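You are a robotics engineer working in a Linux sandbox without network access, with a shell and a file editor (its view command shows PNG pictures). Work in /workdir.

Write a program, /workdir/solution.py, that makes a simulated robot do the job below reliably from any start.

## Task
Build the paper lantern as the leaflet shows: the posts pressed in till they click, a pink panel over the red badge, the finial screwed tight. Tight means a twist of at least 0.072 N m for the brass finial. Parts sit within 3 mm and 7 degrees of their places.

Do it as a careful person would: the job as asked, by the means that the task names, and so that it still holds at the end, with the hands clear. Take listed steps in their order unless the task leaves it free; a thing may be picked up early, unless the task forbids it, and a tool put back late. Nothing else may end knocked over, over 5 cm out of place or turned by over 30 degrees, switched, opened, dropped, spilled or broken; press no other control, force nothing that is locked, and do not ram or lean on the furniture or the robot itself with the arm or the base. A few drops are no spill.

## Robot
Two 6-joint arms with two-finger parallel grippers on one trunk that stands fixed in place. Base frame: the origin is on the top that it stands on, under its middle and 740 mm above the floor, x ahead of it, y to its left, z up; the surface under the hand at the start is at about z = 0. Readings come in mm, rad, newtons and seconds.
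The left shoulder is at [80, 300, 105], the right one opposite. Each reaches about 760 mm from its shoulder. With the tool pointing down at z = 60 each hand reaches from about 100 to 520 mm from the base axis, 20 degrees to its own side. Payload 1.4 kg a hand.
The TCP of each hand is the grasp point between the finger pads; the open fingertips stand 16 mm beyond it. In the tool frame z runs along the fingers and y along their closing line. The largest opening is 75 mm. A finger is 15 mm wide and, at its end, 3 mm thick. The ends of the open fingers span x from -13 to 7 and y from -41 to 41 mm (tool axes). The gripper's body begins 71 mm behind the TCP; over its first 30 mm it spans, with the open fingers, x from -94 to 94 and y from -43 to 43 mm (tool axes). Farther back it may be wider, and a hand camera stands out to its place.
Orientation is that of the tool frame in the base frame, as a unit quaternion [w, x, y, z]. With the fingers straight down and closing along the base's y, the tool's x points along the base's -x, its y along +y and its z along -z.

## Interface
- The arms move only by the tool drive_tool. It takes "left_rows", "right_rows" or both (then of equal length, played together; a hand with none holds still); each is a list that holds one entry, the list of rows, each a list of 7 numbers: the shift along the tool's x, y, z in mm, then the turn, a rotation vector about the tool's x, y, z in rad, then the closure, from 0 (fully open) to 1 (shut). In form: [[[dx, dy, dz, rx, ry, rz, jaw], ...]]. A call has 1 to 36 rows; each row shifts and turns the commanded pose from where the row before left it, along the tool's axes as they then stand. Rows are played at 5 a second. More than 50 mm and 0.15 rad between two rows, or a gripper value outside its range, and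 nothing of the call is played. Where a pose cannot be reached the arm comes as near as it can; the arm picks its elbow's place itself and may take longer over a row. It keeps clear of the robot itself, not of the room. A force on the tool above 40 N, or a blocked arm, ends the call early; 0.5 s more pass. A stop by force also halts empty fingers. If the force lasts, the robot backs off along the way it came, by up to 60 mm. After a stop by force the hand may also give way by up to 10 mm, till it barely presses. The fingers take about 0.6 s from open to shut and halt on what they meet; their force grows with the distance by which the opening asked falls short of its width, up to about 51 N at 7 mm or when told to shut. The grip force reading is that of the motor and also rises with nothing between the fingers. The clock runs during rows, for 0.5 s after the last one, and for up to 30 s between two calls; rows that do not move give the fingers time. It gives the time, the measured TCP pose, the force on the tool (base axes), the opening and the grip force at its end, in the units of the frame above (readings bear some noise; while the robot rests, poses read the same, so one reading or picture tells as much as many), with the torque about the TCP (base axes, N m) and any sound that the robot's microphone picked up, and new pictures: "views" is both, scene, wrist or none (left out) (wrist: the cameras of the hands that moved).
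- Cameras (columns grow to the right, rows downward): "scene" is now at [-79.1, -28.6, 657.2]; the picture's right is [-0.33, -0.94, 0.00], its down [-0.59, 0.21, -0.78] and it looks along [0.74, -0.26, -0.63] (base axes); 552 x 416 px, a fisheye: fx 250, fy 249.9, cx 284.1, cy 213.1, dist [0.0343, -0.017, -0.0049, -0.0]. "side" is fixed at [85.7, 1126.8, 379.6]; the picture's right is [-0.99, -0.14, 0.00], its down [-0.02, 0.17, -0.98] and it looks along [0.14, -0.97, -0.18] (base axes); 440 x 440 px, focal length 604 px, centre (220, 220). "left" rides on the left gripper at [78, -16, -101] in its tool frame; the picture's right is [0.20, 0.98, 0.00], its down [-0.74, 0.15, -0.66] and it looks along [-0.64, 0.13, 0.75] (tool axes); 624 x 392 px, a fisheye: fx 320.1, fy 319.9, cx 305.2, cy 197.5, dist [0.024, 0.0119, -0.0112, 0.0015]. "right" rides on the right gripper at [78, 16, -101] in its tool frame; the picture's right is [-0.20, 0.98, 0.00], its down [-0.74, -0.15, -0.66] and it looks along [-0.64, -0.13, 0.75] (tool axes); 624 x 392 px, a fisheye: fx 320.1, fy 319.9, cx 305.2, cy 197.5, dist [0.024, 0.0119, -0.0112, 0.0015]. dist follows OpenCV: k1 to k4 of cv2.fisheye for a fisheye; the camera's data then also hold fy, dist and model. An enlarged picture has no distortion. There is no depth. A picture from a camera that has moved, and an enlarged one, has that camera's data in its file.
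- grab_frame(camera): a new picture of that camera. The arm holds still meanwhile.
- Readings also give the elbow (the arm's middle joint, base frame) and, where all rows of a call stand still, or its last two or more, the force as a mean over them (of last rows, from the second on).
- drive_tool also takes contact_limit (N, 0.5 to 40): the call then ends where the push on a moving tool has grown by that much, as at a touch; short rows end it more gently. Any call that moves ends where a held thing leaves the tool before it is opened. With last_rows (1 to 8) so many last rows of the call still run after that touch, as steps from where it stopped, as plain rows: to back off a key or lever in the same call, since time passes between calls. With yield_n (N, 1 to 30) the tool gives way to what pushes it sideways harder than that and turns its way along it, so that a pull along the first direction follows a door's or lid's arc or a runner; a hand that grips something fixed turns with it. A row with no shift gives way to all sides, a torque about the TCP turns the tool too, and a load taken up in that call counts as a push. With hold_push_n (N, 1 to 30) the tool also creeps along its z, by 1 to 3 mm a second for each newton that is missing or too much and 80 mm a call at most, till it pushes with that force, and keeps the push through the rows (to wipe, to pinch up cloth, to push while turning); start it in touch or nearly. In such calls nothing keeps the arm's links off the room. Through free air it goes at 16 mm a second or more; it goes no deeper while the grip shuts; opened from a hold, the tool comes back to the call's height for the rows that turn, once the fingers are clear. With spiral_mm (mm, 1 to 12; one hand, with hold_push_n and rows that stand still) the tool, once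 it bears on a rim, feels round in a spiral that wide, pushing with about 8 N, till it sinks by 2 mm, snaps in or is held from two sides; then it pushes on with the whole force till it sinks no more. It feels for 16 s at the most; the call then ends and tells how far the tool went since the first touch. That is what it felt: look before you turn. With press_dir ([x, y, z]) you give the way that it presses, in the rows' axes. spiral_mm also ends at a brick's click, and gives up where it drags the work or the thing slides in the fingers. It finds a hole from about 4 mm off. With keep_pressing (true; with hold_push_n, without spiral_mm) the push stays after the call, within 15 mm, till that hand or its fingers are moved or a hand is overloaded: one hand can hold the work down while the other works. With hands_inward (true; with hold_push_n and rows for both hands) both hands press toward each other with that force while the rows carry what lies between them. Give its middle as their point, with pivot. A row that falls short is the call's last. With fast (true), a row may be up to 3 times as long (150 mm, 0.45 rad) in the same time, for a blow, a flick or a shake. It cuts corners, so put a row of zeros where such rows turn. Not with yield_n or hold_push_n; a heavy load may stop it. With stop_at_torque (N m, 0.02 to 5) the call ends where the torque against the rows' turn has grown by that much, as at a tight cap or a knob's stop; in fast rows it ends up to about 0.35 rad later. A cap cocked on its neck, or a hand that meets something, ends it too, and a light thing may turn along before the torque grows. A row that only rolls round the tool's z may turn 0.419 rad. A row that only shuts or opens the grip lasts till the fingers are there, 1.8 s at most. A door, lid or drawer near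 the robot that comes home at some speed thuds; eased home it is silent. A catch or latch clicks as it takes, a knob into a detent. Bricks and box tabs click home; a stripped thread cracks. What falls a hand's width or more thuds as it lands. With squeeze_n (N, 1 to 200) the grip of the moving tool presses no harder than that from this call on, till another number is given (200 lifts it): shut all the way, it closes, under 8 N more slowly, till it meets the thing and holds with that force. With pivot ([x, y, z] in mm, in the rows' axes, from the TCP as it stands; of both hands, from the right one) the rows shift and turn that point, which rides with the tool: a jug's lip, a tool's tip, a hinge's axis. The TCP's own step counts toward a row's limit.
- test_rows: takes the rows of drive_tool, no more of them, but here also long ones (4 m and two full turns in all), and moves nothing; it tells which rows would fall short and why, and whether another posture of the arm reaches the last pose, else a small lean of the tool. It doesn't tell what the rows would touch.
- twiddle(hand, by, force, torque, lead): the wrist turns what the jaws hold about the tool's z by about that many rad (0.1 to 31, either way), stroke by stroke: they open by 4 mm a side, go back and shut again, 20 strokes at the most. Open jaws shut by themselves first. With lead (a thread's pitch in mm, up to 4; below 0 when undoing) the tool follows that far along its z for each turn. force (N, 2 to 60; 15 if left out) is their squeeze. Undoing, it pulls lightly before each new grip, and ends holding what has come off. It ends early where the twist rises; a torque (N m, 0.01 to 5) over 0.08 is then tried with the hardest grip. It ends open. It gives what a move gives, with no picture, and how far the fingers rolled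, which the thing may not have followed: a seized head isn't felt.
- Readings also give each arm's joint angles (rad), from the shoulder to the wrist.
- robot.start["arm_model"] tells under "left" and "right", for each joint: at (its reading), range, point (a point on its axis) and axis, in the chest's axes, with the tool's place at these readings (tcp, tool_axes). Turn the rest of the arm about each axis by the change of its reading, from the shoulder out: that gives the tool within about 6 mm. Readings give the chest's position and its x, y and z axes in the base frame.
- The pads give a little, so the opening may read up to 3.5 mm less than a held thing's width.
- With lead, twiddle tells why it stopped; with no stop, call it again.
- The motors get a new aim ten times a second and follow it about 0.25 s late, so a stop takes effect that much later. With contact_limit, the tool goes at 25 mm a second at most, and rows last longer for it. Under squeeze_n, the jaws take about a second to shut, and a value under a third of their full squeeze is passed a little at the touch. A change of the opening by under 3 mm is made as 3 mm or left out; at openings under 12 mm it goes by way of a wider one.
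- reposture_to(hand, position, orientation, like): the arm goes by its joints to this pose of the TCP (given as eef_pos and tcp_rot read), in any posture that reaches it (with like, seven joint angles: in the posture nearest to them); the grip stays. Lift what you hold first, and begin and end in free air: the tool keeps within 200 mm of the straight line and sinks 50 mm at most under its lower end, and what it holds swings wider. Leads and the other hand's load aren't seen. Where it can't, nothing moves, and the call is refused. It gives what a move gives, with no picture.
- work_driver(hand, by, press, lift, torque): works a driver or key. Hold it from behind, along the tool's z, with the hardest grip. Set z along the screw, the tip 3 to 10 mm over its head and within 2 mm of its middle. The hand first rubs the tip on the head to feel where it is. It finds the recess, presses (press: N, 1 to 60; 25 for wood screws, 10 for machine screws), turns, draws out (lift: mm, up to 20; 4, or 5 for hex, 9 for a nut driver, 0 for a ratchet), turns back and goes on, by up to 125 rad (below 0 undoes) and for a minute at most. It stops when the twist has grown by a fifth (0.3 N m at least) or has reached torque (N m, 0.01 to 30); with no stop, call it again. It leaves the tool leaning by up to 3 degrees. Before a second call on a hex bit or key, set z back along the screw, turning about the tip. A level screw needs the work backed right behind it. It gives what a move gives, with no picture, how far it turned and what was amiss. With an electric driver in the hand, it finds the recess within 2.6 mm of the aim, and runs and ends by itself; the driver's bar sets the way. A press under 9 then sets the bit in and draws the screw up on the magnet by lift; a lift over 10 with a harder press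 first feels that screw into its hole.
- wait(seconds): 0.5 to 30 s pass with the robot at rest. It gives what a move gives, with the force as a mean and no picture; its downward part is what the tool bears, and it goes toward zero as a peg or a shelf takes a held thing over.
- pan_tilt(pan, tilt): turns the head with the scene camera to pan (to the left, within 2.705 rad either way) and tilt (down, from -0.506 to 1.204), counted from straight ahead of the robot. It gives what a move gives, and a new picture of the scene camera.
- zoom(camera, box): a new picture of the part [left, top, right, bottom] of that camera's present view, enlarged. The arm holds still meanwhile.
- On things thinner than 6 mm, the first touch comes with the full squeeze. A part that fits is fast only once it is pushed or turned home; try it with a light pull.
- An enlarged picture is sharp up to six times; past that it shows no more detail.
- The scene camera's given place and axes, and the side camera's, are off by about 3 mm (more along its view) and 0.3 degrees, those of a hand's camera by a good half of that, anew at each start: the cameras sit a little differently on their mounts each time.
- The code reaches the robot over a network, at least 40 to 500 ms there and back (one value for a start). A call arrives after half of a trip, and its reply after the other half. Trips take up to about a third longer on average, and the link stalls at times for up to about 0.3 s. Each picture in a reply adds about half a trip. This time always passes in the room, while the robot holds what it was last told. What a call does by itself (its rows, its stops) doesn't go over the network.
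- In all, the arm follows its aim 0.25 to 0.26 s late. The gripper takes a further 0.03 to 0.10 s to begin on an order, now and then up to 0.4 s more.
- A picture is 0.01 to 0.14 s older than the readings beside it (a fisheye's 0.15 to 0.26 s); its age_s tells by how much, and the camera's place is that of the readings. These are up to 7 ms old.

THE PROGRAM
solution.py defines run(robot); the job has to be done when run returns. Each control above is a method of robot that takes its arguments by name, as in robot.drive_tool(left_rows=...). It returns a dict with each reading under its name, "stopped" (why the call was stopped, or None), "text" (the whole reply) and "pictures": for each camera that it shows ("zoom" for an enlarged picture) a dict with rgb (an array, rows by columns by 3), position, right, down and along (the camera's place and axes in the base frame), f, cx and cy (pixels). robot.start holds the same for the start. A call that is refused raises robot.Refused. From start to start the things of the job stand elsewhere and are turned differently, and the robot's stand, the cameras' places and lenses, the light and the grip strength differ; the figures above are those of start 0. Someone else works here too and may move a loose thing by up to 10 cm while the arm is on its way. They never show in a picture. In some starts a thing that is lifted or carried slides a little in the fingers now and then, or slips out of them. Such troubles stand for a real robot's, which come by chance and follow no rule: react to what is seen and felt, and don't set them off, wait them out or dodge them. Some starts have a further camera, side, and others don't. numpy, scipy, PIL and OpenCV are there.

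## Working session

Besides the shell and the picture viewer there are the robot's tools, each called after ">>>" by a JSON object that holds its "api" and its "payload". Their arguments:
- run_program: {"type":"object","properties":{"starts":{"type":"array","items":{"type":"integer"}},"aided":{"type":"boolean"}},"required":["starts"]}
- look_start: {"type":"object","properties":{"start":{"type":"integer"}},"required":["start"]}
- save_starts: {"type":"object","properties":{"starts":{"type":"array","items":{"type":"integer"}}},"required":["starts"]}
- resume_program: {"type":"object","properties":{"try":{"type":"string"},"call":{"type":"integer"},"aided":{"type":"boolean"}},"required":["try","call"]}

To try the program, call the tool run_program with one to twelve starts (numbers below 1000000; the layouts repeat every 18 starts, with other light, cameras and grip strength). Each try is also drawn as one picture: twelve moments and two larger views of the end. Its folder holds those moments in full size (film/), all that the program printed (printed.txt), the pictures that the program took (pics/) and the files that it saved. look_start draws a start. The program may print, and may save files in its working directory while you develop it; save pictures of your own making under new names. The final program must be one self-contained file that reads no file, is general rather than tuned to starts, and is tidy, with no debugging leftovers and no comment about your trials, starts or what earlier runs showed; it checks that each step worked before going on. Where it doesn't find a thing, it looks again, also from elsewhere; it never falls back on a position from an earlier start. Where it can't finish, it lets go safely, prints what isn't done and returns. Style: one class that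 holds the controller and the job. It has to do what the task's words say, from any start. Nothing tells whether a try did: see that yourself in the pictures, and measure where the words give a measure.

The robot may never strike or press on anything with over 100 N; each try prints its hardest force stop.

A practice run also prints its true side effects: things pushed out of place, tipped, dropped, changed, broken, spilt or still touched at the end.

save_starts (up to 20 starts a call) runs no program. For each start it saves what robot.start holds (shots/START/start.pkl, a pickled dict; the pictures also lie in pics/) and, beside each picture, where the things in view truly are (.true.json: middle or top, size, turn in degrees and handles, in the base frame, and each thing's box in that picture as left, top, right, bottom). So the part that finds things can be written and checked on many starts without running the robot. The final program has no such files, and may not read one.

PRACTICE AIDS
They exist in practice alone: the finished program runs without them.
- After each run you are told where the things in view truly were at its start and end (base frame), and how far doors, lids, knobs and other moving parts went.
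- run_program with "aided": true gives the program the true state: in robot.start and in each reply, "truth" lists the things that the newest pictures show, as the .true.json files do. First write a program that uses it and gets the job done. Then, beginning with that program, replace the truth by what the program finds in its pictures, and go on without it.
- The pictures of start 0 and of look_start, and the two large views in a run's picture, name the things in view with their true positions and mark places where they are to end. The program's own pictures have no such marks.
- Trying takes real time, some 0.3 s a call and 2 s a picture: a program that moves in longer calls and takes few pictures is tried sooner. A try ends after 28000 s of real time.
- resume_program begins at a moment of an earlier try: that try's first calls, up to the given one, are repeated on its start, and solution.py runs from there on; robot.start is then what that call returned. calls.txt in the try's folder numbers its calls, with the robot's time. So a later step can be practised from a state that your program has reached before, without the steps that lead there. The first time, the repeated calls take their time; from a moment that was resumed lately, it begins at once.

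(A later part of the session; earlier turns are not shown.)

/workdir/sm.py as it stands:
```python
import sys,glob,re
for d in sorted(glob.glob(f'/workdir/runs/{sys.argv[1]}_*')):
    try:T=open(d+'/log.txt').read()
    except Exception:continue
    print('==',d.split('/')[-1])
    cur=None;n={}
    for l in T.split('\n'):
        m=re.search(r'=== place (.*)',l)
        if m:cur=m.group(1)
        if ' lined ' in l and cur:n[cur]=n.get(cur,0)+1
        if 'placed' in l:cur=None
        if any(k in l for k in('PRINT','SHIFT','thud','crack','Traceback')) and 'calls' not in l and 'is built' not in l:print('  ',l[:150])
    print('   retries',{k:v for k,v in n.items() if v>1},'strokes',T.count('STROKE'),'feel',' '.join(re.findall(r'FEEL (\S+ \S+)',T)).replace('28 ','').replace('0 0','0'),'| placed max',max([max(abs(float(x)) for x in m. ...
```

>>> {"api": "run_program", "payload": {"starts": [1009,1020,1021,1022,1023,1024,1025,1026,1029,1031,1034,1035], "aided": true}}

```text
start 1009: the program ran to its end; ended at 961 s after 536 calls; force stops 0; side effects: none; picture: runs/037_start1009/film.png
truly, at the start (base frame, mm): lantern base middle [309.0, -114.0, 13.0], turned -90.0 degrees; lantern panel middle [220.0, 161.0, 63.0], turned -89.0 degrees; lantern panel middle [360.0, 164.0, 63.0], turned -89.0 degrees; lantern panel middle [290.0, 162.0, 63.0], turned -89.0 degrees; lantern panel middle [430.0, 166.0, 63.0], turned -89.0 degrees; battery tea light middle [274.0, -531.0, 29.0], turned 160.0 degrees; top frame middle [230.0, -364.0, 39.0], turned 148.0 degrees; lantern roof middle [405.0, -341.0, 34.0], turned 95.0 degrees; lantern post middle [220.0, 49.0, 77.0], turned -89.0 degrees; lantern post middle [290.0, 50.0, 77.0], turned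 -89.0 degrees; lantern post middle [360.0, 52.0, 77.0], turned -89.0 degrees; lantern post middle [430.0, 54.0, 77.0], turned -89.0 degrees; brass finial middle [76.0, -508.0, 12.0], turned -29.0 degrees; roof board middle [355.0, -400.0, 4.0], turned -90.0 degrees; tea towel middle [326.0, 417.0, 21.0], its own corners [[207.0, 488.0, 7.0], [207.0, 332.0, 19.0], [443.0, 346.0, 7.0], [443.0, 487.0, 7.0]], 32% lying open; linen tray middle [325.0, 415.0, 20.0], turned -90.0 degrees
truly, at the end (base frame, mm): lantern base middle [308.0, -115.0, 13.0], turned -92.0 degrees; lantern panel middle [351.0, -117.0, 81.0], turned -92.0 degrees; lantern panel middle [310.0, -72.0, 81.0], turned 178.0 degrees; lantern panel middle [266.0, -113.0, 81.0], turned -92.0 degrees; lantern panel middle [307.0, -157.0, 81.0], turned 178.0 degrees; battery tea light middle [309.0, -116.0, 38.0], turned -98.0 degrees; top frame middle [309.0, -115.0, 169.0], turned -93.0 degrees; lantern roof middle [309.0, -116.0, 167.0], turned 87.0 degrees; lantern post middle [353.0, -73.0, 81.0], turned 178.0 degrees; lantern post middle [267.0, -70.0, 81.0], turned -92.0 degrees; lantern post middle [264.0, -156.0, 81.0], turned 178.0 degrees; lantern post middle [350.0, -159.0, 81.0], turned -92.0 degrees; brass finial middle [309.0, -115.0, 207.0], turned -152.0 degrees; roof board middle [355.0, -400.0, 4.0], turned -90.0 degrees
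The lantern is built.
calls 536 pics 141 clock 961.3 real 1881

start 1020: the program ran to its end; ended at 1238 s after 636 calls; force stops 0; side effects: none; picture: runs/037_start1020/film.png
truly, at the start (base frame, mm): lantern base middle [263.0, -133.0, 13.0], turned -101.0 degrees; lantern panel middle [214.0, 198.0, 63.0], turned -94.0 degrees; lantern panel middle [354.0, 188.0, 63.0], turned -94.0 degrees; lantern panel middle [284.0, 193.0, 63.0], turned -94.0 degrees; lantern panel middle [423.0, 183.0, 63.0], turned -94.0 degrees; battery tea light middle [384.0, -492.0, 32.0], turned 84.0 degrees; top frame middle [187.0, -453.0, 37.0], turned -70.0 degrees; lantern roof middle [430.0, -355.0, 34.0], turned -90.0 degrees; lantern post middle [204.0, 86.0, 77.0], turned -94.0 degrees; lantern post middle [274.0, 81.0, 77.0], turned -94.0 degrees; lantern post middle [344.0, 76.0, 77.0], turned -94.0 degrees; lantern post middle [413.0, 71.0, 77.0], turned -94.0 degrees; brass finial middle [335.0, -590.0, 12.0], turned 16.0 degrees; roof board middle [355.0, -400.0, 4.0], turned -90.0 degrees; tea towel middle [326.0, 417.0, 21.0], its own corners [[207.0, 488.0, 7.0], [207.0, 332.0, 19.0], [443.0, 346.0, 7.0], [443.0, 487.0, 7.0]], 32% lying open; linen tray middle [325.0, 415.0, 20.0], turned -90.0 degrees
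truly, at the end (base frame, mm): lantern base middle [263.0, -133.0, 13.0], turned -102.0 degrees; lantern panel middle [305.0, -143.0, 81.0], turned -102.0 degrees; lantern panel middle [272.0, -91.0, 81.0], turned 168.0 degrees; lantern panel middle [221.0, -125.0, 81.0], turned -102.0 degrees; lantern panel middle [254.0, -175.0, 81.0], turned 168.0 degrees; battery tea light middle [262.0, -134.0, 38.0], turned 148.0 degrees; top frame middle [263.0, -133.0, 169.0], turned 77.0 degrees; lantern roof middle [264.0, -135.0, 167.0], turned -13.0 degrees; lantern post middle [314.0, -100.0, 81.0], turned -102.0 degrees; lantern post middle [212.0, -167.0, 81.0], turned -101.0 degrees; lantern post middle [296.0, -184.0, 81.0], turned 168.0 degrees; lantern post middle [230.0, -83.0, 81.0], turned 168.0 degrees; brass finial middle [263.0, -133.0, 207.0], turned 155.0 degrees
The lantern is built.
calls 636 pics 165 clock 1237.4 real 2112

start 1021: the program ran to its end; ended at 969 s after 516 calls; force stops 0; side effects: none; picture: runs/037_start1021/film.png
truly, at the start (base frame, mm): lantern base middle [315.0, -158.0, 13.0], turned -98.0 degrees; lantern panel middle [212.0, 115.0, 63.0], turned -80.0 degrees; lantern panel middle [350.0, 138.0, 63.0], turned -80.0 degrees; lantern panel middle [281.0, 127.0, 63.0], turned -80.0 degrees; lantern panel middle [419.0, 150.0, 63.0], turned -80.0 degrees; battery tea light middle [367.0, -588.0, 27.0], turned 118.0 degrees; top frame middle [232.0, -421.0, 39.0], turned 178.0 degrees; lantern roof middle [430.0, -405.0, 34.0], turned -90.0 degrees; lantern post middle [229.0, 4.0, 77.0], turned -80.0 degrees; lantern post middle [298.0, 16.0, 77.0], turned -80.0 degrees; lantern post middle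 [367.0, 28.0, 77.0], turned -80.0 degrees; lantern post middle [436.0, 39.0, 77.0], turned -80.0 degrees; brass finial middle [123.0, -528.0, 12.0], turned -34.0 degrees; tea towel middle [326.0, 367.0, 21.0], its own corners [[207.0, 438.0, 7.0], [207.0, 282.0, 19.0], [443.0, 296.0, 7.0], [443.0, 437.0, 7.0]], 32% lying open; linen tray middle [325.0, 365.0, 20.0], turned -90.0 degrees; roof board middle [355.0, -450.0, 4.0], turned -90.0 degrees
truly, at the end (base frame, mm): lantern base middle [315.0, -158.0, 13.0], turned -99.0 degrees; lantern panel middle [358.0, -165.0, 81.0], turned -99.0 degrees; lantern panel middle [321.0, -115.0, 81.0], turned 171.0 degrees; lantern panel middle [273.0, -152.0, 81.0], turned -98.0 degrees; lantern panel middle [309.0, -201.0, 81.0], turned 171.0 degrees; battery tea light middle [315.0, -157.0, 38.0], turned -162.0 degrees; top frame middle [315.0, -158.0, 169.0], turned -100.0 degrees; lantern roof middle [314.0, -158.0, 167.0], turned -100.0 degrees; lantern post middle [364.0, -122.0, 81.0], turned 171.0 degrees; lantern post middle [279.0, -109.0, 81.0], turned -9.0 degrees; lantern post middle [266.0, -194.0, 81.0], turned -99.0 degrees; lantern post middle [351.0, -207.0, 81.0], turned -99.0 degrees; brass finial middle [315.0, -158.0, 207.0], turned -164.0 degrees
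The lantern is built.
calls 516 pics 126 clock 968.6 real 1709

start 1022: the program ran to its end; ended at 1172 s after 522 calls; force stops 0; side effects: none; picture: runs/037_start1022/film.png
truly, at the start (base frame, mm): lantern base middle [318.0, -149.0, 13.0], turned -108.0 degrees; lantern panel middle [232.0, 151.0, 63.0], turned -93.0 degrees; lantern panel middle [372.0, 144.0, 63.0], turned -93.0 degrees; lantern panel middle [302.0, 147.0, 63.0], turned -93.0 degrees; lantern panel middle [442.0, 140.0, 63.0], turned -93.0 degrees; battery tea light middle [342.0, -651.0, 24.0], turned -30.0 degrees; top frame middle [179.0, -476.0, 37.0], turned 161.0 degrees; lantern roof middle [399.0, -467.0, 34.0], turned 86.0 degrees; lantern post middle [225.0, 39.0, 77.0], turned -93.0 degrees; lantern post middle [295.0, 36.0, 77.0], turned -93.0 degrees; lantern post middle [365.0, 32.0, 77.0], turned -93.0 degrees; lantern post middle [435.0, 29.0, 77.0], turned -93.0 degrees; brass finial middle [261.0, -631.0, 12.0], turned -162.0 degrees; tea towel middle [326.0, 367.0, 21.0], its own corners [[207.0, 438.0, 7.0], [207.0, 282.0, 19.0], [443.0, 296.0, 7.0], [443.0, 437.0, 7.0]], 32% lying open; linen tray middle [325.0, 365.0, 20.0], turned -90.0 degrees; roof board middle [355.0, -450.0, 4.0], turned -90.0 degrees
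truly, at the end (base frame, mm): lantern base middle [317.0, -149.0, 13.0], turned -109.0 degrees; lantern panel middle [359.0, -163.0, 81.0], turned -109.0 degrees; lantern panel middle [332.0, -108.0, 81.0], turned 161.0 degrees; lantern panel middle [277.0, -135.0, 81.0], turned -109.0 degrees; lantern panel middle [303.0, -189.0, 81.0], turned 161.0 degrees; battery tea light middle [318.0, -150.0, 38.0], turned 40.0 degrees; top frame middle [318.0, -149.0, 169.0], turned -110.0 degrees; lantern roof middle [319.0, -149.0, 167.0], turned 160.0 degrees; lantern post middle [373.0, -122.0, 81.0], turned -109.0 degrees; lantern post middle [263.0, -176.0, 81.0], turned -109.0 degrees; lantern post middle [345.0, -204.0, 81.0], turned 161.0 degrees; lantern post middle [291.0, -95.0, 81.0], turned -110.0 degrees; brass finial middle [318.0, -149.0, 207.0], turned -165.0 degrees
The lantern is built.
calls 522 pics 136 clock 1171.7 real 2099

start 1023: the program ran to its end; ended at 1232 s after 630 calls; force stops 0; side effects: none; picture: runs/037_start1023/film.png
truly, at the start (base frame, mm): lantern base middle [303.0, -81.0, 13.0], turned -65.0 degrees; lantern panel middle [233.0, 200.0, 63.0], turned -92.0 degrees; lantern panel middle [373.0, 196.0, 63.0], turned -92.0 degrees; lantern panel middle [303.0, 198.0, 63.0], turned -92.0 degrees; lantern panel middle [443.0, 194.0, 63.0], turned -92.0 degrees; battery tea light middle [188.0, -472.0, 28.0], turned -19.0 degrees; top frame middle [192.0, -339.0, 38.0], turned 127.0 degrees; lantern roof middle [360.0, -375.0, 34.0], turned -66.0 degrees; lantern post middle [228.0, 88.0, 77.0], turned -92.0 degrees; lantern post middle [298.0, 86.0, 77.0], turned -92.0 degrees; lantern post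 middle [368.0, 84.0, 77.0], turned -92.0 degrees; lantern post middle [438.0, 82.0, 77.0], turned -92.0 degrees; brass finial middle [450.0, -498.0, 20.0], turned 148.0 degrees; roof board middle [355.0, -400.0, 4.0], turned -90.0 degrees; tea towel middle [326.0, 417.0, 21.0], its own corners [[207.0, 488.0, 7.0], [207.0, 332.0, 19.0], [443.0, 346.0, 7.0], [443.0, 487.0, 7.0]], 32% lying open; linen tray middle [325.0, 415.0, 20.0], turned -90.0 degrees
truly, at the end (base frame, mm): lantern base middle [214.0, -86.0, 13.0], turned -75.0 degrees; lantern panel middle [256.0, -74.0, 81.0], turned -75.0 degrees; lantern panel middle [203.0, -44.0, 81.0], turned -165.0 degrees; lantern panel middle [173.0, -97.0, 81.0], turned -75.0 degrees; lantern panel middle [226.0, -127.0, 81.0], turned -165.0 degrees; battery tea light middle [215.0, -85.0, 38.0], turned 101.0 degrees; top frame middle [214.0, -86.0, 169.0], turned 104.0 degrees; lantern roof middle [215.0, -85.0, 167.0], turned -76.0 degrees; lantern post middle [184.0, -138.0, 81.0], turned -166.0 degrees; lantern post middle [267.0, -116.0, 81.0], turned -165.0 degrees; lantern post middle [162.0, -55.0, 81.0], turned -165.0 degrees; lantern post middle [245.0, -33.0, 81.0], turned -165.0 degrees; brass finial middle [214.0, -86.0, 207.0], turned -55.0 degrees; lid middle [630.0, -640.0, 88.0], turned -86.0 degrees; tea towel middle [326.0, 417.0, 21.0], its own corners [[207.0, 488.0, 7.0], [207.0, 332.0, 19.0], [443.0, 346.0, 7.0], [443.0, 487.0, 7.0]], 32% lying open; biscuit tin middle [630.0, -640.0, 43.0], turned -86.0 degrees
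the base is not where it was
The lantern is built.
calls 630 pics 172 clock 1231.9 real 2246

start 1024: the program ran to its end; ended at 1076 s after 592 calls; force stops 0; side effects: none; picture: runs/037_start1024/film.png
truly, at the start (base frame, mm): lantern base middle [279.0, -136.0, 13.0], turned -121.0 degrees; lantern panel middle [236.0, 178.0, 63.0], turned -105.0 degrees; lantern panel middle [371.0, 142.0, 63.0], turned -105.0 degrees; lantern panel middle [304.0, 160.0, 63.0], turned -105.0 degrees; lantern panel middle [439.0, 123.0, 63.0], turned -105.0 degrees; battery tea light middle [472.0, -490.0, 32.0], turned 178.0 degrees; top frame middle [272.0, -355.0, 39.0], turned -90.0 degrees; lantern roof middle [430.0, -355.0, 34.0], turned -90.0 degrees; lantern post middle [205.0, 70.0, 77.0], turned -105.0 degrees; lantern post middle [273.0, 52.0, 77.0], turned -105.0 degrees; lantern post middle [340.0, 34.0, 77.0], turned -105.0 degrees; lantern post middle [408.0, 16.0, 77.0], turned -105.0 degrees; brass finial middle [265.0, -571.0, 12.0], turned -2.0 degrees; roof board middle [355.0, -400.0, 4.0], turned -90.0 degrees; tea towel middle [326.0, 417.0, 21.0], its own corners [[207.0, 488.0, 7.0], [207.0, 332.0, 19.0], [443.0, 346.0, 7.0], [443.0, 487.0, 7.0]], 32% lying open; linen tray middle [325.0, 415.0, 20.0], turned -90.0 degrees
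truly, at the end (base frame, mm): lantern base middle [278.0, -138.0, 13.0], turned -124.0 degrees; lantern panel middle [314.0, -163.0, 81.0], turned -124.0 degrees; lantern panel middle [254.0, -174.0, 81.0], turned -34.0 degrees; lantern panel middle [243.0, -114.0, 81.0], turned -124.0 degrees; lantern panel middle [302.0, -102.0, 81.0], turned -34.0 degrees; battery tea light middle [279.0, -138.0, 38.0], turned -52.0 degrees; top frame middle [279.0, -138.0, 169.0], turned -125.0 degrees; lantern roof middle [279.0, -137.0, 167.0], turned -35.0 degrees; lantern post middle [338.0, -126.0, 81.0], turned -124.0 degrees; lantern post middle [290.0, -198.0, 81.0], turned -124.0 degrees; lantern post middle [219.0, -150.0, 81.0], turned -124.0 degrees; lantern post middle [267.0, -78.0, 81.0], turned -124.0 degrees; brass finial middle [279.0, -138.0, 207.0], turned 116.0 degrees; post board middle [326.0, 112.0, 13.0], turned -105.0 degrees; roof board middle [355.0, -400.0, 4.0], turned -90.0 degrees; tea towel middle [326.0, 417.0, 21.0], its own corners [[207.0, 488.0, 7.0], [207.0, 332.0, 19.0], [443.0, 346.0, 7.0], [443.0, 487.0, 7.0]], 32% lying open
The lantern is built.
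calls 592 pics 149 clock 1076.0 real 2115

start 1025: the program ran to its end; ended at 714 s after 431 calls; force stops 0; side effects: none; picture: runs/037_start1025/film.png
truly, at the start (base frame, mm): lantern base middle [269.0, -60.0, 13.0], turned -128.0 degrees; lantern panel middle [231.0, 204.0, 63.0], turned -90.0 degrees; lantern panel middle [371.0, 203.0, 63.0], turned -90.0 degrees; lantern panel middle [301.0, 203.0, 63.0], turned -90.0 degrees; lantern panel middle [441.0, 203.0, 63.0], turned -90.0 degrees; battery tea light middle [402.0, -486.0, 28.0], turned -16.0 degrees; top frame middle [246.0, -298.0, 39.0], turned -17.0 degrees; lantern roof middle [416.0, -371.0, 34.0], turned -175.0 degrees; lantern post middle [229.0, 92.0, 77.0], turned -90.0 degrees; lantern post middle [299.0, 91.0, 77.0], turned -90.0 degrees; lantern post middle [369.0, 91.0, 77.0], turned -90.0 degrees; lantern post middle [439.0, 91.0, 77.0], turned -90.0 degrees; brass finial middle [204.0, -425.0, 14.0], turned -156.0 degrees; roof board middle [355.0, -350.0, 4.0], turned -90.0 degrees; post board middle [334.0, 163.0, 13.0], turned -90.0 degrees; tea towel middle [326.0, 467.0, 21.0], its own corners [[207.0, 538.0, 7.0], [207.0, 382.0, 19.0], [443.0, 396.0, 7.0], [443.0, 537.0, 7.0]], 32% lying open
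truly, at the end (base frame, mm): lantern base middle [269.0, -60.0, 13.0], turned -128.0 degrees; lantern panel middle [302.0, -87.0, 81.0], turned -128.0 degrees; lantern panel middle [242.0, -94.0, 81.0], turned -38.0 degrees; lantern panel middle [236.0, -34.0, 81.0], turned -128.0 degrees; lantern panel middle [296.0, -26.0, 81.0], turned -38.0 degrees; battery tea light middle [268.0, -61.0, 38.0], turned 79.0 degrees; top frame middle [269.0, -59.0, 169.0], turned 52.0 degrees; lantern roof middle [271.0, -59.0, 167.0], turned -128.0 degrees; lantern post middle [330.0, -53.0, 81.0], turned -128.0 degrees; lantern post middle [276.0, -120.0, 81.0], turned -128.0 degrees; lantern post middle [209.0, -67.0, 81.0], turned -129.0 degrees; lantern post middle [262.0, 0.0, 81.0], turned -129.0 degrees; brass finial middle [424.0, -377.0, 23.0], turned -173.0 degrees; roof board middle [355.0, -350.0, 4.0], turned -90.0 degrees; post board middle [334.0, 163.0, 13.0], turned -90.0 degrees; teapot lid middle [646.0, 397.0, 129.0], turned -70.0 degrees
the finial has moved in the fingers
the finial has moved in the fingers
the finial has moved in the fingers
the finial has moved in the fingers
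the finial has moved in the fingers
the finial has moved in the fingers
the finial has moved in the fingers
the finial has moved in the fingers
Giving up: the finial has moved in the fingers. Not done: the finial
calls 431 pics 145 clock 713.5 real 1202

start 1026: the program ran to its end; ended at 981 s after 514 calls; force stops 0; side effects: none; picture: runs/037_start1026/film.png
truly, at the start (base frame, mm): lantern base middle [268.0, -136.0, 13.0], turned -97.0 degrees; lantern panel middle [210.0, 110.0, 63.0], turned -82.0 degrees; lantern panel middle [349.0, 130.0, 63.0], turned -82.0 degrees; lantern panel middle [280.0, 120.0, 63.0], turned -82.0 degrees; lantern panel middle [418.0, 141.0, 63.0], turned -82.0 degrees; battery tea light middle [474.0, -384.0, 32.0], turned -89.0 degrees; top frame middle [232.0, -405.0, 39.0], turned -56.0 degrees; lantern roof middle [407.0, -483.0, 34.0], turned -170.0 degrees; lantern post middle [225.0, -1.0, 77.0], turned -82.0 degrees; lantern post middle [294.0, 9.0, 77.0], turned -82.0 degrees; lantern post middle [363.0, 19.0, 77.0], turned -82.0 degrees; lantern post middle [433.0, 30.0, 77.0], turned -82.0 degrees; brass finial middle [403.0, -665.0, 12.0], turned -108.0 degrees; tea towel middle [326.0, 367.0, 21.0], its own corners [[207.0, 438.0, 7.0], [207.0, 282.0, 19.0], [443.0, 296.0, 7.0], [443.0, 437.0, 7.0]], 32% lying open; linen tray middle [325.0, 365.0, 20.0], turned -90.0 degrees; teapot lid middle [646.0, 297.0, 129.0], turned -70.0 degrees
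truly, at the end (base frame, mm): lantern base middle [268.0, -136.0, 13.0], turned -97.0 degrees; lantern panel middle [311.0, -142.0, 81.0], turned -97.0 degrees; lantern panel middle [273.0, -93.0, 81.0], turned 173.0 degrees; lantern panel middle [226.0, -131.0, 81.0], turned -97.0 degrees; lantern panel middle [263.0, -179.0, 81.0], turned 173.0 degrees; battery tea light middle [269.0, -137.0, 38.0], turned 38.0 degrees; top frame middle [269.0, -136.0, 169.0], turned 82.0 degrees; lantern roof middle [270.0, -135.0, 167.0], turned 172.0 degrees; lantern post middle [317.0, -99.0, 81.0], turned 173.0 degrees; lantern post middle [221.0, -173.0, 81.0], turned -97.0 degrees; lantern post middle [231.0, -88.0, 81.0], turned -7.0 degrees; lantern post middle [306.0, -184.0, 81.0], turned -97.0 degrees; brass finial middle [269.0, -136.0, 207.0], turned -54.0 degrees
the finial is not where it was
The lantern is built.
calls 514 pics 136 clock 980.8 real 1793

start 1029: the simulator could not run this start; take another

start 1031: the program ran to its end; ended at 1078 s after 575 calls; force stops 0; side effects: none; picture: runs/037_start1031/film.png
truly, at the start (base frame, mm): lantern base middle [317.0, 249.0, 13.0], turned -88.0 degrees; lantern panel middle [240.0, 504.0, 63.0], turned -89.0 degrees; lantern panel middle [380.0, 507.0, 63.0], turned -89.0 degrees; lantern panel middle [310.0, 506.0, 63.0], turned -89.0 degrees; lantern panel middle [450.0, 508.0, 63.0], turned -89.0 degrees; battery tea light middle [461.0, -183.0, 28.0], turned -59.0 degrees; top frame middle [170.0, -24.0, 36.0], turned -93.0 degrees; lantern roof middle [346.0, 1.0, 34.0], turned 157.0 degrees; lantern post middle [241.0, 392.0, 77.0], turned -89.0 degrees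; lantern post middle [311.0, 393.0, 77.0], turned -89.0 degrees; lantern post middle [381.0, 395.0, 77.0], turned -89.0 degrees; lantern post middle [451.0, 396.0, 77.0], turned -89.0 degrees; brass finial middle [492.0, -121.0, 20.0], turned -132.0 degrees; tea towel middle [326.0, 767.0, 21.0], its own corners [[207.0, 838.0, 7.0], [207.0, 682.0, 19.0], [443.0, 696.0, 7.0], [443.0, 837.0, 7.0]], 32% lying open; linen tray middle [325.0, 765.0, 20.0], turned -90.0 degrees; lid middle [630.0, -290.0, 88.0], turned -86.0 degrees
truly, at the end (base frame, mm): lantern base middle [316.0, 248.0, 13.0], turned -89.0 degrees; lantern panel middle [273.0, 248.0, 81.0], turned 91.0 degrees; lantern panel middle [317.0, 205.0, 81.0], turned -179.0 degrees; lantern panel middle [359.0, 250.0, 81.0], turned 91.0 degrees; lantern panel middle [316.0, 291.0, 81.0], turned -179.0 degrees; battery tea light middle [317.0, 248.0, 38.0], turned -2.0 degrees; top frame middle [317.0, 248.0, 169.0], turned 90.0 degrees; lantern roof middle [316.0, 247.0, 167.0], turned -180.0 degrees; lantern post middle [359.0, 292.0, 81.0], turned -89.0 degrees; lantern post middle [360.0, 206.0, 81.0], turned -89.0 degrees; lantern post middle [275.0, 205.0, 81.0], turned -89.0 degrees; lantern post middle [273.0, 291.0, 81.0], turned -89.0 degrees; brass finial middle [317.0, 248.0, 207.0], turned -177.0 degrees; lid middle [630.0, -290.0, 88.0], turned -86.0 degrees; biscuit tin middle [630.0, -290.0, 43.0], turned -86.0 degrees; roof board middle [355.0, -50.0, 4.0], turned -90.0 degrees
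The lantern is built.
calls 575 pics 141 clock 1078.1 real 1956

start 1034: the program ran to its end; ended at 1022 s after 534 calls; force stops 0; side effects: none; picture: runs/037_start1034/film.png
truly, at the start (base frame, mm): lantern base middle [313.0, 245.0, 13.0], turned -62.0 degrees; lantern panel middle [237.0, 507.0, 63.0], turned -84.0 degrees; lantern panel middle [376.0, 521.0, 63.0], turned -84.0 degrees; lantern panel middle [307.0, 514.0, 63.0], turned -84.0 degrees; lantern panel middle [446.0, 527.0, 63.0], turned -85.0 degrees; battery tea light middle [345.0, -254.0, 24.0], turned -9.0 degrees; top frame middle [159.0, -10.0, 36.0], turned -68.0 degrees; lantern roof middle [460.0, -99.0, 34.0], turned 90.0 degrees; lantern post middle [246.0, 395.0, 77.0], turned -84.0 degrees; lantern post middle [316.0, 402.0, 77.0], turned -85.0 degrees; lantern post middle [385.0, 409.0, 77.0], turned -84.0 degrees; lantern post middle [455.0, 416.0, 77.0], turned -84.0 degrees; brass finial middle [362.0, -160.0, 20.0], turned -3.0 degrees; tea towel middle [326.0, 767.0, 21.0], its own corners [[207.0, 838.0, 7.0], [207.0, 682.0, 19.0], [443.0, 696.0, 7.0], [443.0, 837.0, 7.0]], 32% lying open; linen tray middle [325.0, 765.0, 20.0], turned -90.0 degrees; lid middle [630.0, -290.0, 88.0], turned -86.0 degrees
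truly, at the end (base frame, mm): lantern base middle [312.0, 245.0, 13.0], turned -64.0 degrees; lantern panel middle [351.0, 264.0, 81.0], turned 116.0 degrees; lantern panel middle [331.0, 207.0, 81.0], turned -154.0 degrees; lantern panel middle [274.0, 226.0, 81.0], turned 116.0 degrees; lantern panel middle [294.0, 283.0, 81.0], turned -154.0 degrees; battery tea light middle [313.0, 244.0, 38.0], turned 32.0 degrees; top frame middle [312.0, 245.0, 169.0], turned 115.0 degrees; lantern roof middle [313.0, 246.0, 167.0], turned 115.0 degrees; lantern post middle [370.0, 226.0, 81.0], turned -63.0 degrees; lantern post middle [293.0, 188.0, 81.0], turned -154.0 degrees; lantern post middle [255.0, 265.0, 81.0], turned -63.0 degrees; lantern post middle [332.0, 303.0, 81.0], turned -64.0 degrees; brass finial middle [312.0, 245.0, 207.0], turned -117.0 degrees; roof board middle [355.0, -50.0, 4.0], turned -90.0 degrees; lid middle [630.0, -290.0, 88.0], turned -86.0 degrees; biscuit tin middle [630.0, -290.0, 43.0], turned -86.0 degrees
The lantern is built.
calls 534 pics 137 clock 1021.8 real 1937

start 1035: the program ran to its end; ended at 1264 s after 631 calls; force stops 0; side effects: none; picture: runs/037_start1035/film.png
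truly, at the start (base frame, mm): lantern base middle [289.0, 228.0, 13.0], turned -109.0 degrees; lantern panel middle [226.0, 521.0, 63.0], turned -88.0 degrees; lantern panel middle [366.0, 525.0, 63.0], turned -88.0 degrees; lantern panel middle [296.0, 523.0, 63.0], turned -88.0 degrees; lantern panel middle [436.0, 527.0, 63.0], turned -88.0 degrees; battery tea light middle [393.0, -152.0, 32.0], turned -55.0 degrees; top frame middle [272.0, -5.0, 39.0], turned -90.0 degrees; lantern roof middle [430.0, -5.0, 34.0], turned -90.0 degrees; lantern post middle [228.0, 409.0, 77.0], turned -88.0 degrees; lantern post middle [298.0, 411.0, 77.0], turned -88.0 degrees; lantern post middle [368.0, 413.0, 77.0], turned -88.0 degrees; lantern post middle [438.0, 415.0, 77.0], turned -88.0 degrees; brass finial middle [347.0, -228.0, 12.0], turned 21.0 degrees; tea towel middle [326.0, 767.0, 21.0], its own corners [[207.0, 838.0, 7.0], [207.0, 682.0, 19.0], [443.0, 696.0, 7.0], [443.0, 837.0, 7.0]], 32% lying open; linen tray middle [325.0, 765.0, 20.0], turned -90.0 degrees; lid middle [630.0, -290.0, 88.0], turned -86.0 degrees
truly, at the end (base frame, mm): lantern base middle [313.0, 240.0, 13.0], turned -128.0 degrees; lantern panel middle [279.0, 265.0, 81.0], turned -128.0 degrees; lantern panel middle [339.0, 273.0, 81.0], turned 142.0 degrees; lantern panel middle [346.0, 213.0, 81.0], turned -128.0 degrees; lantern panel middle [286.0, 206.0, 81.0], turned 142.0 degrees; battery tea light middle [312.0, 239.0, 38.0], turned -16.0 degrees; top frame middle [313.0, 239.0, 169.0], turned -129.0 degrees; lantern roof middle [313.0, 240.0, 167.0], turned -129.0 degrees; lantern post middle [320.0, 179.0, 81.0], turned -129.0 degrees; lantern post middle [373.0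, 246.0, 81.0], turned -128.0 degrees; lantern post middle [306.0, 300.0, 81.0], turned -128.0 degrees; lantern post middle [253.0, 232.0, 81.0], turned -129.0 degrees; brass finial middle [313.0, 239.0, 207.0], turned -113.0 degrees; roof board middle [355.0, -50.0, 4.0], turned -90.0 degrees; lid middle [630.0, -290.0, 88.0], turned -86.0 degrees; biscuit tin middle [630.0, -290.0, 43.0], turned -86.0 degrees
the light is not where it was
no free way for the left arm
The lantern is built.
calls 631 pics 159 clock 1263.5 real 2265
```

```bash
cd /workdir; python sm.py 037 | cut -c1-220; cat src/l_finial.py
```

```text
== 037_start1009
   retries {'post 4': 2, 'green panel 4': 2} strokes 23 feel 0.110.117 0.099 30.231 30.231 | placed max 1.0
== 037_start1020
   retries {'post 4': 4} strokes 29 feel 0.101 0.156 0.100 0.113 30.185 30.207 | placed max 0.7
== 037_start1021
   retries {} strokes 24 feel 0.098 0.005 0.103 28.5 0.195 28.5 0.232 | placed max 0.7
== 037_start1022
   retries {} strokes 23 feel 0.099 0.214 0.195 | placed max 0.6
== 037_start1023
   === PRINT the base is not where it was
   #263 t515 === SHIFT right post 1 -0.0 36.0 0.0 | -0.0 -0.0 0.0
   #280 t553 === SHIFTED 0.4 33.9 -0.0 | -0.0 -0.0 0.0
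   #280 t553 === SHIFT right post 1 0.0 36.0 0.0 | 0.0 0.0 -0.0
   #295 t581 === SHIFTED 0.4 32.9 -0.0 | -0.0 0.0 0.3
   #295 t581 === SHIFT right post 1 -0.0 36.0 0.0 | 0.0 -0.0 0.0
   #309 t610 === SHIFTED 0.5 33.2 -0.0 | -0.0 -0.0 0.4
   retries {'roof': 2} strokes 29 feel 0.110.247 0.241 | placed max 0.5
== 037_start1024
   retries {'green panel 3': 2} strokes 26 feel 0.092 0.052 0.110 30.253 30.227 | placed max 0.4
== 037_start1025
   === PRINT the finial has moved in the fingers
   === PRINT the finial has moved in the fingers
   === PRINT the finial has moved in the fingers
   === PRINT the finial has moved in the fingers
   === PRINT the finial has moved in the fingers
   === PRINT the finial has moved in the fingers
   === PRINT the finial has moved in the fingers
   === PRINT the finial has moved in the fingers
   Traceback (most recent call last):
   === PRINT Giving up: the finial has moved in the fingers. Not done: the finial
   retries {'post 4': 2} strokes 0 feel  | placed max 0.5
== 037_start1026
   === PRINT the finial is not where it was
   retries {} strokes 28 feel 0.107 0.204 0.206 | placed max 0.9
== 037_start1031
   retries {'post 4': 5} strokes 27 feel 0.116 0.158 0.136 | placed max 0.5
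== 037_start1034
   retries {} strokes 27 feel 0.078 0.029 0.092 28.5 0.196 28.5 0.188 | placed max 0.4
== 037_start1035
   === PRINT the light is not where it was
   #165 t317 === SHIFT left post 1 -25.5 25.5 -0.0 | 0.0 0.0 -22.0
   #181 t348 === SHIFTED -7.8 4.4 -0.0 | -0.0 -0.0 -2.9
   === PRINT no free way for the left arm
   retries {'post 2': 2, 'pink panel 2': 4} strokes 28 feel 0.076 0.113 0.091 30.300 30.247 | placed max 0.6

    # ------------------------------------------------------------ the finial

    def plan_stand_up(self, part):
        """An arm, a grip on the lying finial and a pose over the spare place, most upright.

        If it cannot be set upright, it is laid there with its knob toward the arm.
        """
        hold, T = HOLDS[part.kind], self.where(part.name)
        back, up = raised(-hold.back), raised(hold.lift)
        G = np.array([raised(9) @ tool_turn(flip * np.pi, (-1) ** flip * tilt * DEG) @ raised(-8)
                      for tilt in range(44, 130, 4) for flip in (0, 1)])
        tips = np.repeat([0, 10, 20, 30, 90], 24)
        P = (pose(self.spare + UP) @ np.tile(turns(24), (5, 1, 1))
             @ pose((12, 0, 0)) @ spin(1, tips * DEG) @ pose((-12, 0, 0)))
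        slants = np.array([0, -7, 7, -14, 14])
        rolls = spin(2, np.arctan2(-T[2, 1], -T[2, 0]) + slants * DEG)
        picks = T @ rolls @ G[:, None] @ raised(0)
        picks[..., 2, 3] += abs(slants) * .3
        puts = P @ G[:, None]
        blocks, best = self.obstacles([part.name]), None

        def costs(arm, T, floor):
            Q = joints_for(arm.foot.local, np.stack([T, T @ back, up @ T], 1))
            cost, hand = self.strain(arm, Q).max(1), hand_balls(arm.side, 34)
            around = blocks + [ground(floor)]
            for k in np.argsort(cost)[:min(40, np.isfinite(cost).sum())]:
                bulk, tips = (self.clearance(arm, Q[k], balls, around, False).min()
                              for balls in (hand[:36], hand))
                yield (cost[k] + 3 * max(12 - bulk, 0) if bulk > 4 and tips > -1.5 else np.inf), k

        for arm in self.arms.values():
            toward = P[:, :2, 2] @ unit(arm.foot.local[:2, 3] - self.spare[:2])
            awkward = .5 * tips + (tips == 90) * (90 - 30 * toward)
            for g in range(len(G)):
                take, r = min(((cost + 1.5 * abs(slants[r]), r) for cost, r
                               in costs(arm, picks[g], self.foot_of(part))), default=(np.inf, 0))
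                if take < (best.cost if best else np.inf):
                    total, k = min(((take + cost + awkward[k], k) for cost, k
                                    in costs(arm, puts[g], self.spare)), default=(np.inf, 0))
                    if total < (best.cost if best else np.inf):
                        best = Record(cost=total, arm=arm, grip=inv(T) @ picks[g, r],
                                      goal=P[k] @ inv(rolls[r]))
        return best

    def foot_of(self, part):
        """The lowest point of a part."""
        corners = apply(self.where(part.name), np.concatenate(self.kinds[part.kind].shape.solids))
        return corners[corners[:, 2].argmin()]

    def stand_up(self, part):
        plan, hold = self.plan_stand_up(part), HOLDS[part.kind]
        if not plan:
            raise Setback(f'no arm can take the {part.name}')
        arm = plan.arm
        if not self.ready(arm, part):
            return
        self.pick(part, arm, plan.grip)
        T = plan.goal @ inv(part.local)
        self.travel(arm, self.reach(arm, raised(hold.lift) @ T))
        self.glide(arm, raised(4) @ T, step=4)
        self.settle(arm, self.reach(arm, raised(4) @ T), 2)
        for sink in (2, 4, 6):
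            if self.foot_of(part)[2] > self.spare[2] + .5:
                self.glide(arm, raised(-sink) @ T, step=2)
        self.lose(part)
        self.draw_back(arm, wider=10)
        if self.confirm(self.snap(arm.side), part.kind, self.spare * [1, 1, 0]):
            del self.lost[part.name]

    def on_rod(self, height):
        return apply(self.where('frame'), (0, 0, 62 - ROD_TOP + height))

    def round_rod(self, strokes, headings, height):
        """The postures that hold the finial at this height of the rod from these headings."""
        level, x, z, _ = HOLDS['finial'].spots[0]
        return joints_for(strokes.arm.foot.local, pose(self.on_rod(height + level))
                          @ tool_turn(np.asarray(headings), strokes.tilt * DEG) @ pose((-x, 0, -z)))

    def plan_strokes(self):
        """Arms and tilts of the tool, best first, with the headings they sweep clockwise."""
        blocks, plans = self.obstacles(['finial', 'roof', 'frame']), []
        for arm in self.arms.values():
            outward = np.arctan2(*(self.on_rod(0) - arm.foot.local[:3, 3])[1::-1])
            headings = outward + np.arange(60, -61, -5) * DEG
            for tilt in range(16, 49, 4):
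                plan = Record(arm=arm, tilt=tilt)
                Q = self.round_rod(plan, headings, ROD_TOP + HOVER)
                easy = self.room(arm, Q) > .045
                if easy.any():
                    hand = hand_balls(arm.side, 40)
                    easy[easy] = self.clearance(arm, Q[easy], hand, blocks, False) > 8
                if easy.sum() > 8:
                    plan.cost = 300 / easy.sum() + .5 * tilt + .5 * self.strain(arm, Q[easy]).mean()
                    plan.headings = np.linspace(*headings[easy][[0, -1]], 2 + int(easy.sum() * .6))
                    plans.append(plan)
        return sorted(plans, key=lambda plan: plan.cost)

    def sight_finial(self, arm):
        """Measures the lantern and, closely, the finial on it."""
        self.doubt(self.parts['base'], [.3, .3, 0, 0, 0, .005], self.where('base'))
        self.doubt(self.parts['roof'], [.5, .5, 0, 0, 0, .01])
        self.look('scene', ['roof', 'base', 'frame'], 140)
        return self.look(arm.side, ['finial', 'roof'], 45)[0]

    def set_on_rod(self, arm, strokes):
        """Sets the held finial on the rod, and knows it by the height that it sinks to."""
        part, grip = arm.load, inv(arm.load.local)
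        base = self.where('base')
        turn = strokes.headings[0] - heading(base) - np.arctan2(grip[1, 2], grip[0, 2])
        part.seat = pose(apply(inv(base), self.on_rod(0)), (0, 0, turn))
        arm.aside = 5.5 * unit(grip[:2, 1])
        self.travel(arm, self.over_seat(arm, ROD_TOP + HOVER + 5))
        self.doubt(part, [1, .1, 1, .004, .03, .004])
        for aside in [arm.aside] + FEELING:
            if not self.sight_finial(arm):
                raise Setback('the finial has moved in the fingers')
            arm.aside = np.array(aside, float)
            self.line_up(arm, ROD_TOP + 4, .7 + .2 * length(arm.aside))
            self.lower(arm, 1)
            self.look(arm.side, ['roof', 'finial'])
            if length(arm.aside) > 5:
                self.rests_on('finial', 62, 'frame', level=1)
            elif self.height(part) < ROD_TOP - 1.1:
                return
            self.lower(arm, ROD_TOP + HOVER)
        raise Setback('the finial does not go on the rod')

    def stroke(self, strokes, height):
        """Turns the gripped finial by one stroke and lets go. Tells if it ran freely."""
        arm, Q = strokes.arm, self.round_rod(strokes, strokes.headings, height - 2)
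        try:
            self.follow(arm, Q, stop_at_torque=.09)
            return True
        except Setback:
            return False
        finally:
            self.set_jaws(arm, 33)

    def grip_on_rod(self, strokes, start, height, squeeze):
        """Swings the open hand round the finial to a heading and grips it there."""
        arm, part = strokes.arm, self.parts['finial']
        now = start + wrap(np.arctan2(*self.where(arm.side)[1::-1, 2]) - start)
        headings = np.linspace(now, start, 2 + int(abs(start - now) / .13))
        Q = self.round_rod(strokes, headings, height + .5)
        self.follow(arm, Q)
        self.settle(arm, Q[-1], 1.3)
        if not squeeze:
            return
        self.set_jaws(arm, 0, squeeze_n=squeeze)
        if abs(arm.width - arm.hold.width) > 3:
            self.set_jaws(arm, 33)
            if not self.sight_finial(arm):
                self.lose(part)
            raise Setback('the finial is not in the fingers')

    def twist_at(self, strokes, heading):
        """Turns to this heading; returns the torque that the hand then reads round the rod."""
        arm = strokes.arm
        reply = self.follow(arm, self.round_rod(strokes, [heading], .5), rest=0)
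        lever = (self.where(arm.side)[:3, 3] - self.on_rod(0)) / 1000
        return reply[arm.side + '_wrist_torque'][2] + np.cross(lever, arm.force)[2]

    def feel_twist(self, strokes, squeeze, idle=0):
        """Turns by a short stroke in steps. Returns the mean twist, less that of the idle hand."""
        start, first, *headings = strokes.headings.mean() + np.arange(18, -19, -6) * DEG
        self.grip_on_rod(strokes, start, 0, squeeze)
        self.twist_at(strokes, first)
        twists = []
        for heading in headings:
            twists.append(self.twist_at(strokes, heading) - idle)
            if twists[1:] and min(twists[-2:]) > 2.3 * TIGHT:
                break
        if squeeze:
            self.set_jaws(strokes.arm, 33)
        return np.mean(twists)

    def tighten(self, strokes, squeeze):
        """Returns the twist that lasts through two short strokes.

        The grip is so light that it slips about when the whole lantern would turn.
        """
        idle = self.feel_twist(strokes, 0)
        twist = self.feel_twist(strokes, squeeze, idle)
        return min(twist, self.feel_twist(strokes, squeeze, idle)) if twist > ENOUGH else twist

    def screw_down(self, strokes):
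        """Works the finial down the rod, from the open hand round it, till it is tight."""
        arm, part, squeeze = strokes.arm, self.parts['finial'], 28
        fall = PITCH * abs(strokes.headings[0] - strokes.headings[-1]) / (2 * np.pi)
        for count in range(int(1.4 * ROD_TOP / fall)):
            if count % 4 == 0:
                self.doubt(part, [.3, .3, .7, .005, .005, 0])
                self.sight_finial(arm)
            height = max(self.height(part), 0)
            self.grip_on_rod(strokes, strokes.headings[0], height, 18)
            if self.stroke(strokes, height) and self.height(part) > -.6:
                part.local = part.local @ raised(-fall)
            elif height < 2:
                twist = self.tighten(strokes, squeeze)
                if twist > ENOUGH:
                    part.local[2, 3] = part.seat[2, 3]
                    return
                squeeze += 2 if twist > TIGHT / 2 else .5
        raise Setback('the finial does not get tight', weight=4)

    def return_to_rod(self, strokes):
        """Brings the open hand round the finial that is on the rod."""
        arm, hold = strokes.arm, HOLDS['finial']
        q = self.round_rod(strokes, strokes.headings.mean(), self.height(self.parts['finial']) + .5)
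        way = self.way_back(arm, tool_at(arm.foot.local, q), hold.back)
        arm.jaw = 1 - hold.opening / 75
        self.travel(arm, way[-1])
        self.sight_finial(arm)
        arm.hold = hold
        self.follow(arm, way[::-1])

    def fit_finial(self):
        """The next step with the finial: stand it up, take it, set it on or screw it down."""
        part, hold = self.parts['finial'], HOLDS['finial']
        if part.parent is None and lean(self.where('finial')) > .5:
            return self.stand_up(part)
        if part.parent is None:
            for self.strokes in self.plan_strokes():
                tilted = Record(**{**vars(hold), 'tilts': [self.strokes.tilt] * 3})
                plan = self.plan(part, pose(self.on_rod(0)), tilted, [self.strokes.arm.side])
                if plan:
                    return self.ready(plan.arm, part) and self.pick(part, plan.arm, plan.grip)
            raise Setback('no arm can put the finial on the rod')
        strokes, arm = self.strokes, self.strokes.arm
        if arm.load:
            self.set_on_rod(arm, strokes)
            arm.load = None
            on_top = part.seat @ raised(self.height(part))
            self.attach(part, 'base', on_top, [.3, .3, .5, .01, .01, .02])
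            self.stroke(strokes, self.height(part) - 1)
        else:
            self.return_to_rod(strokes)
        self.screw_down(strokes)
        self.tight = True
```

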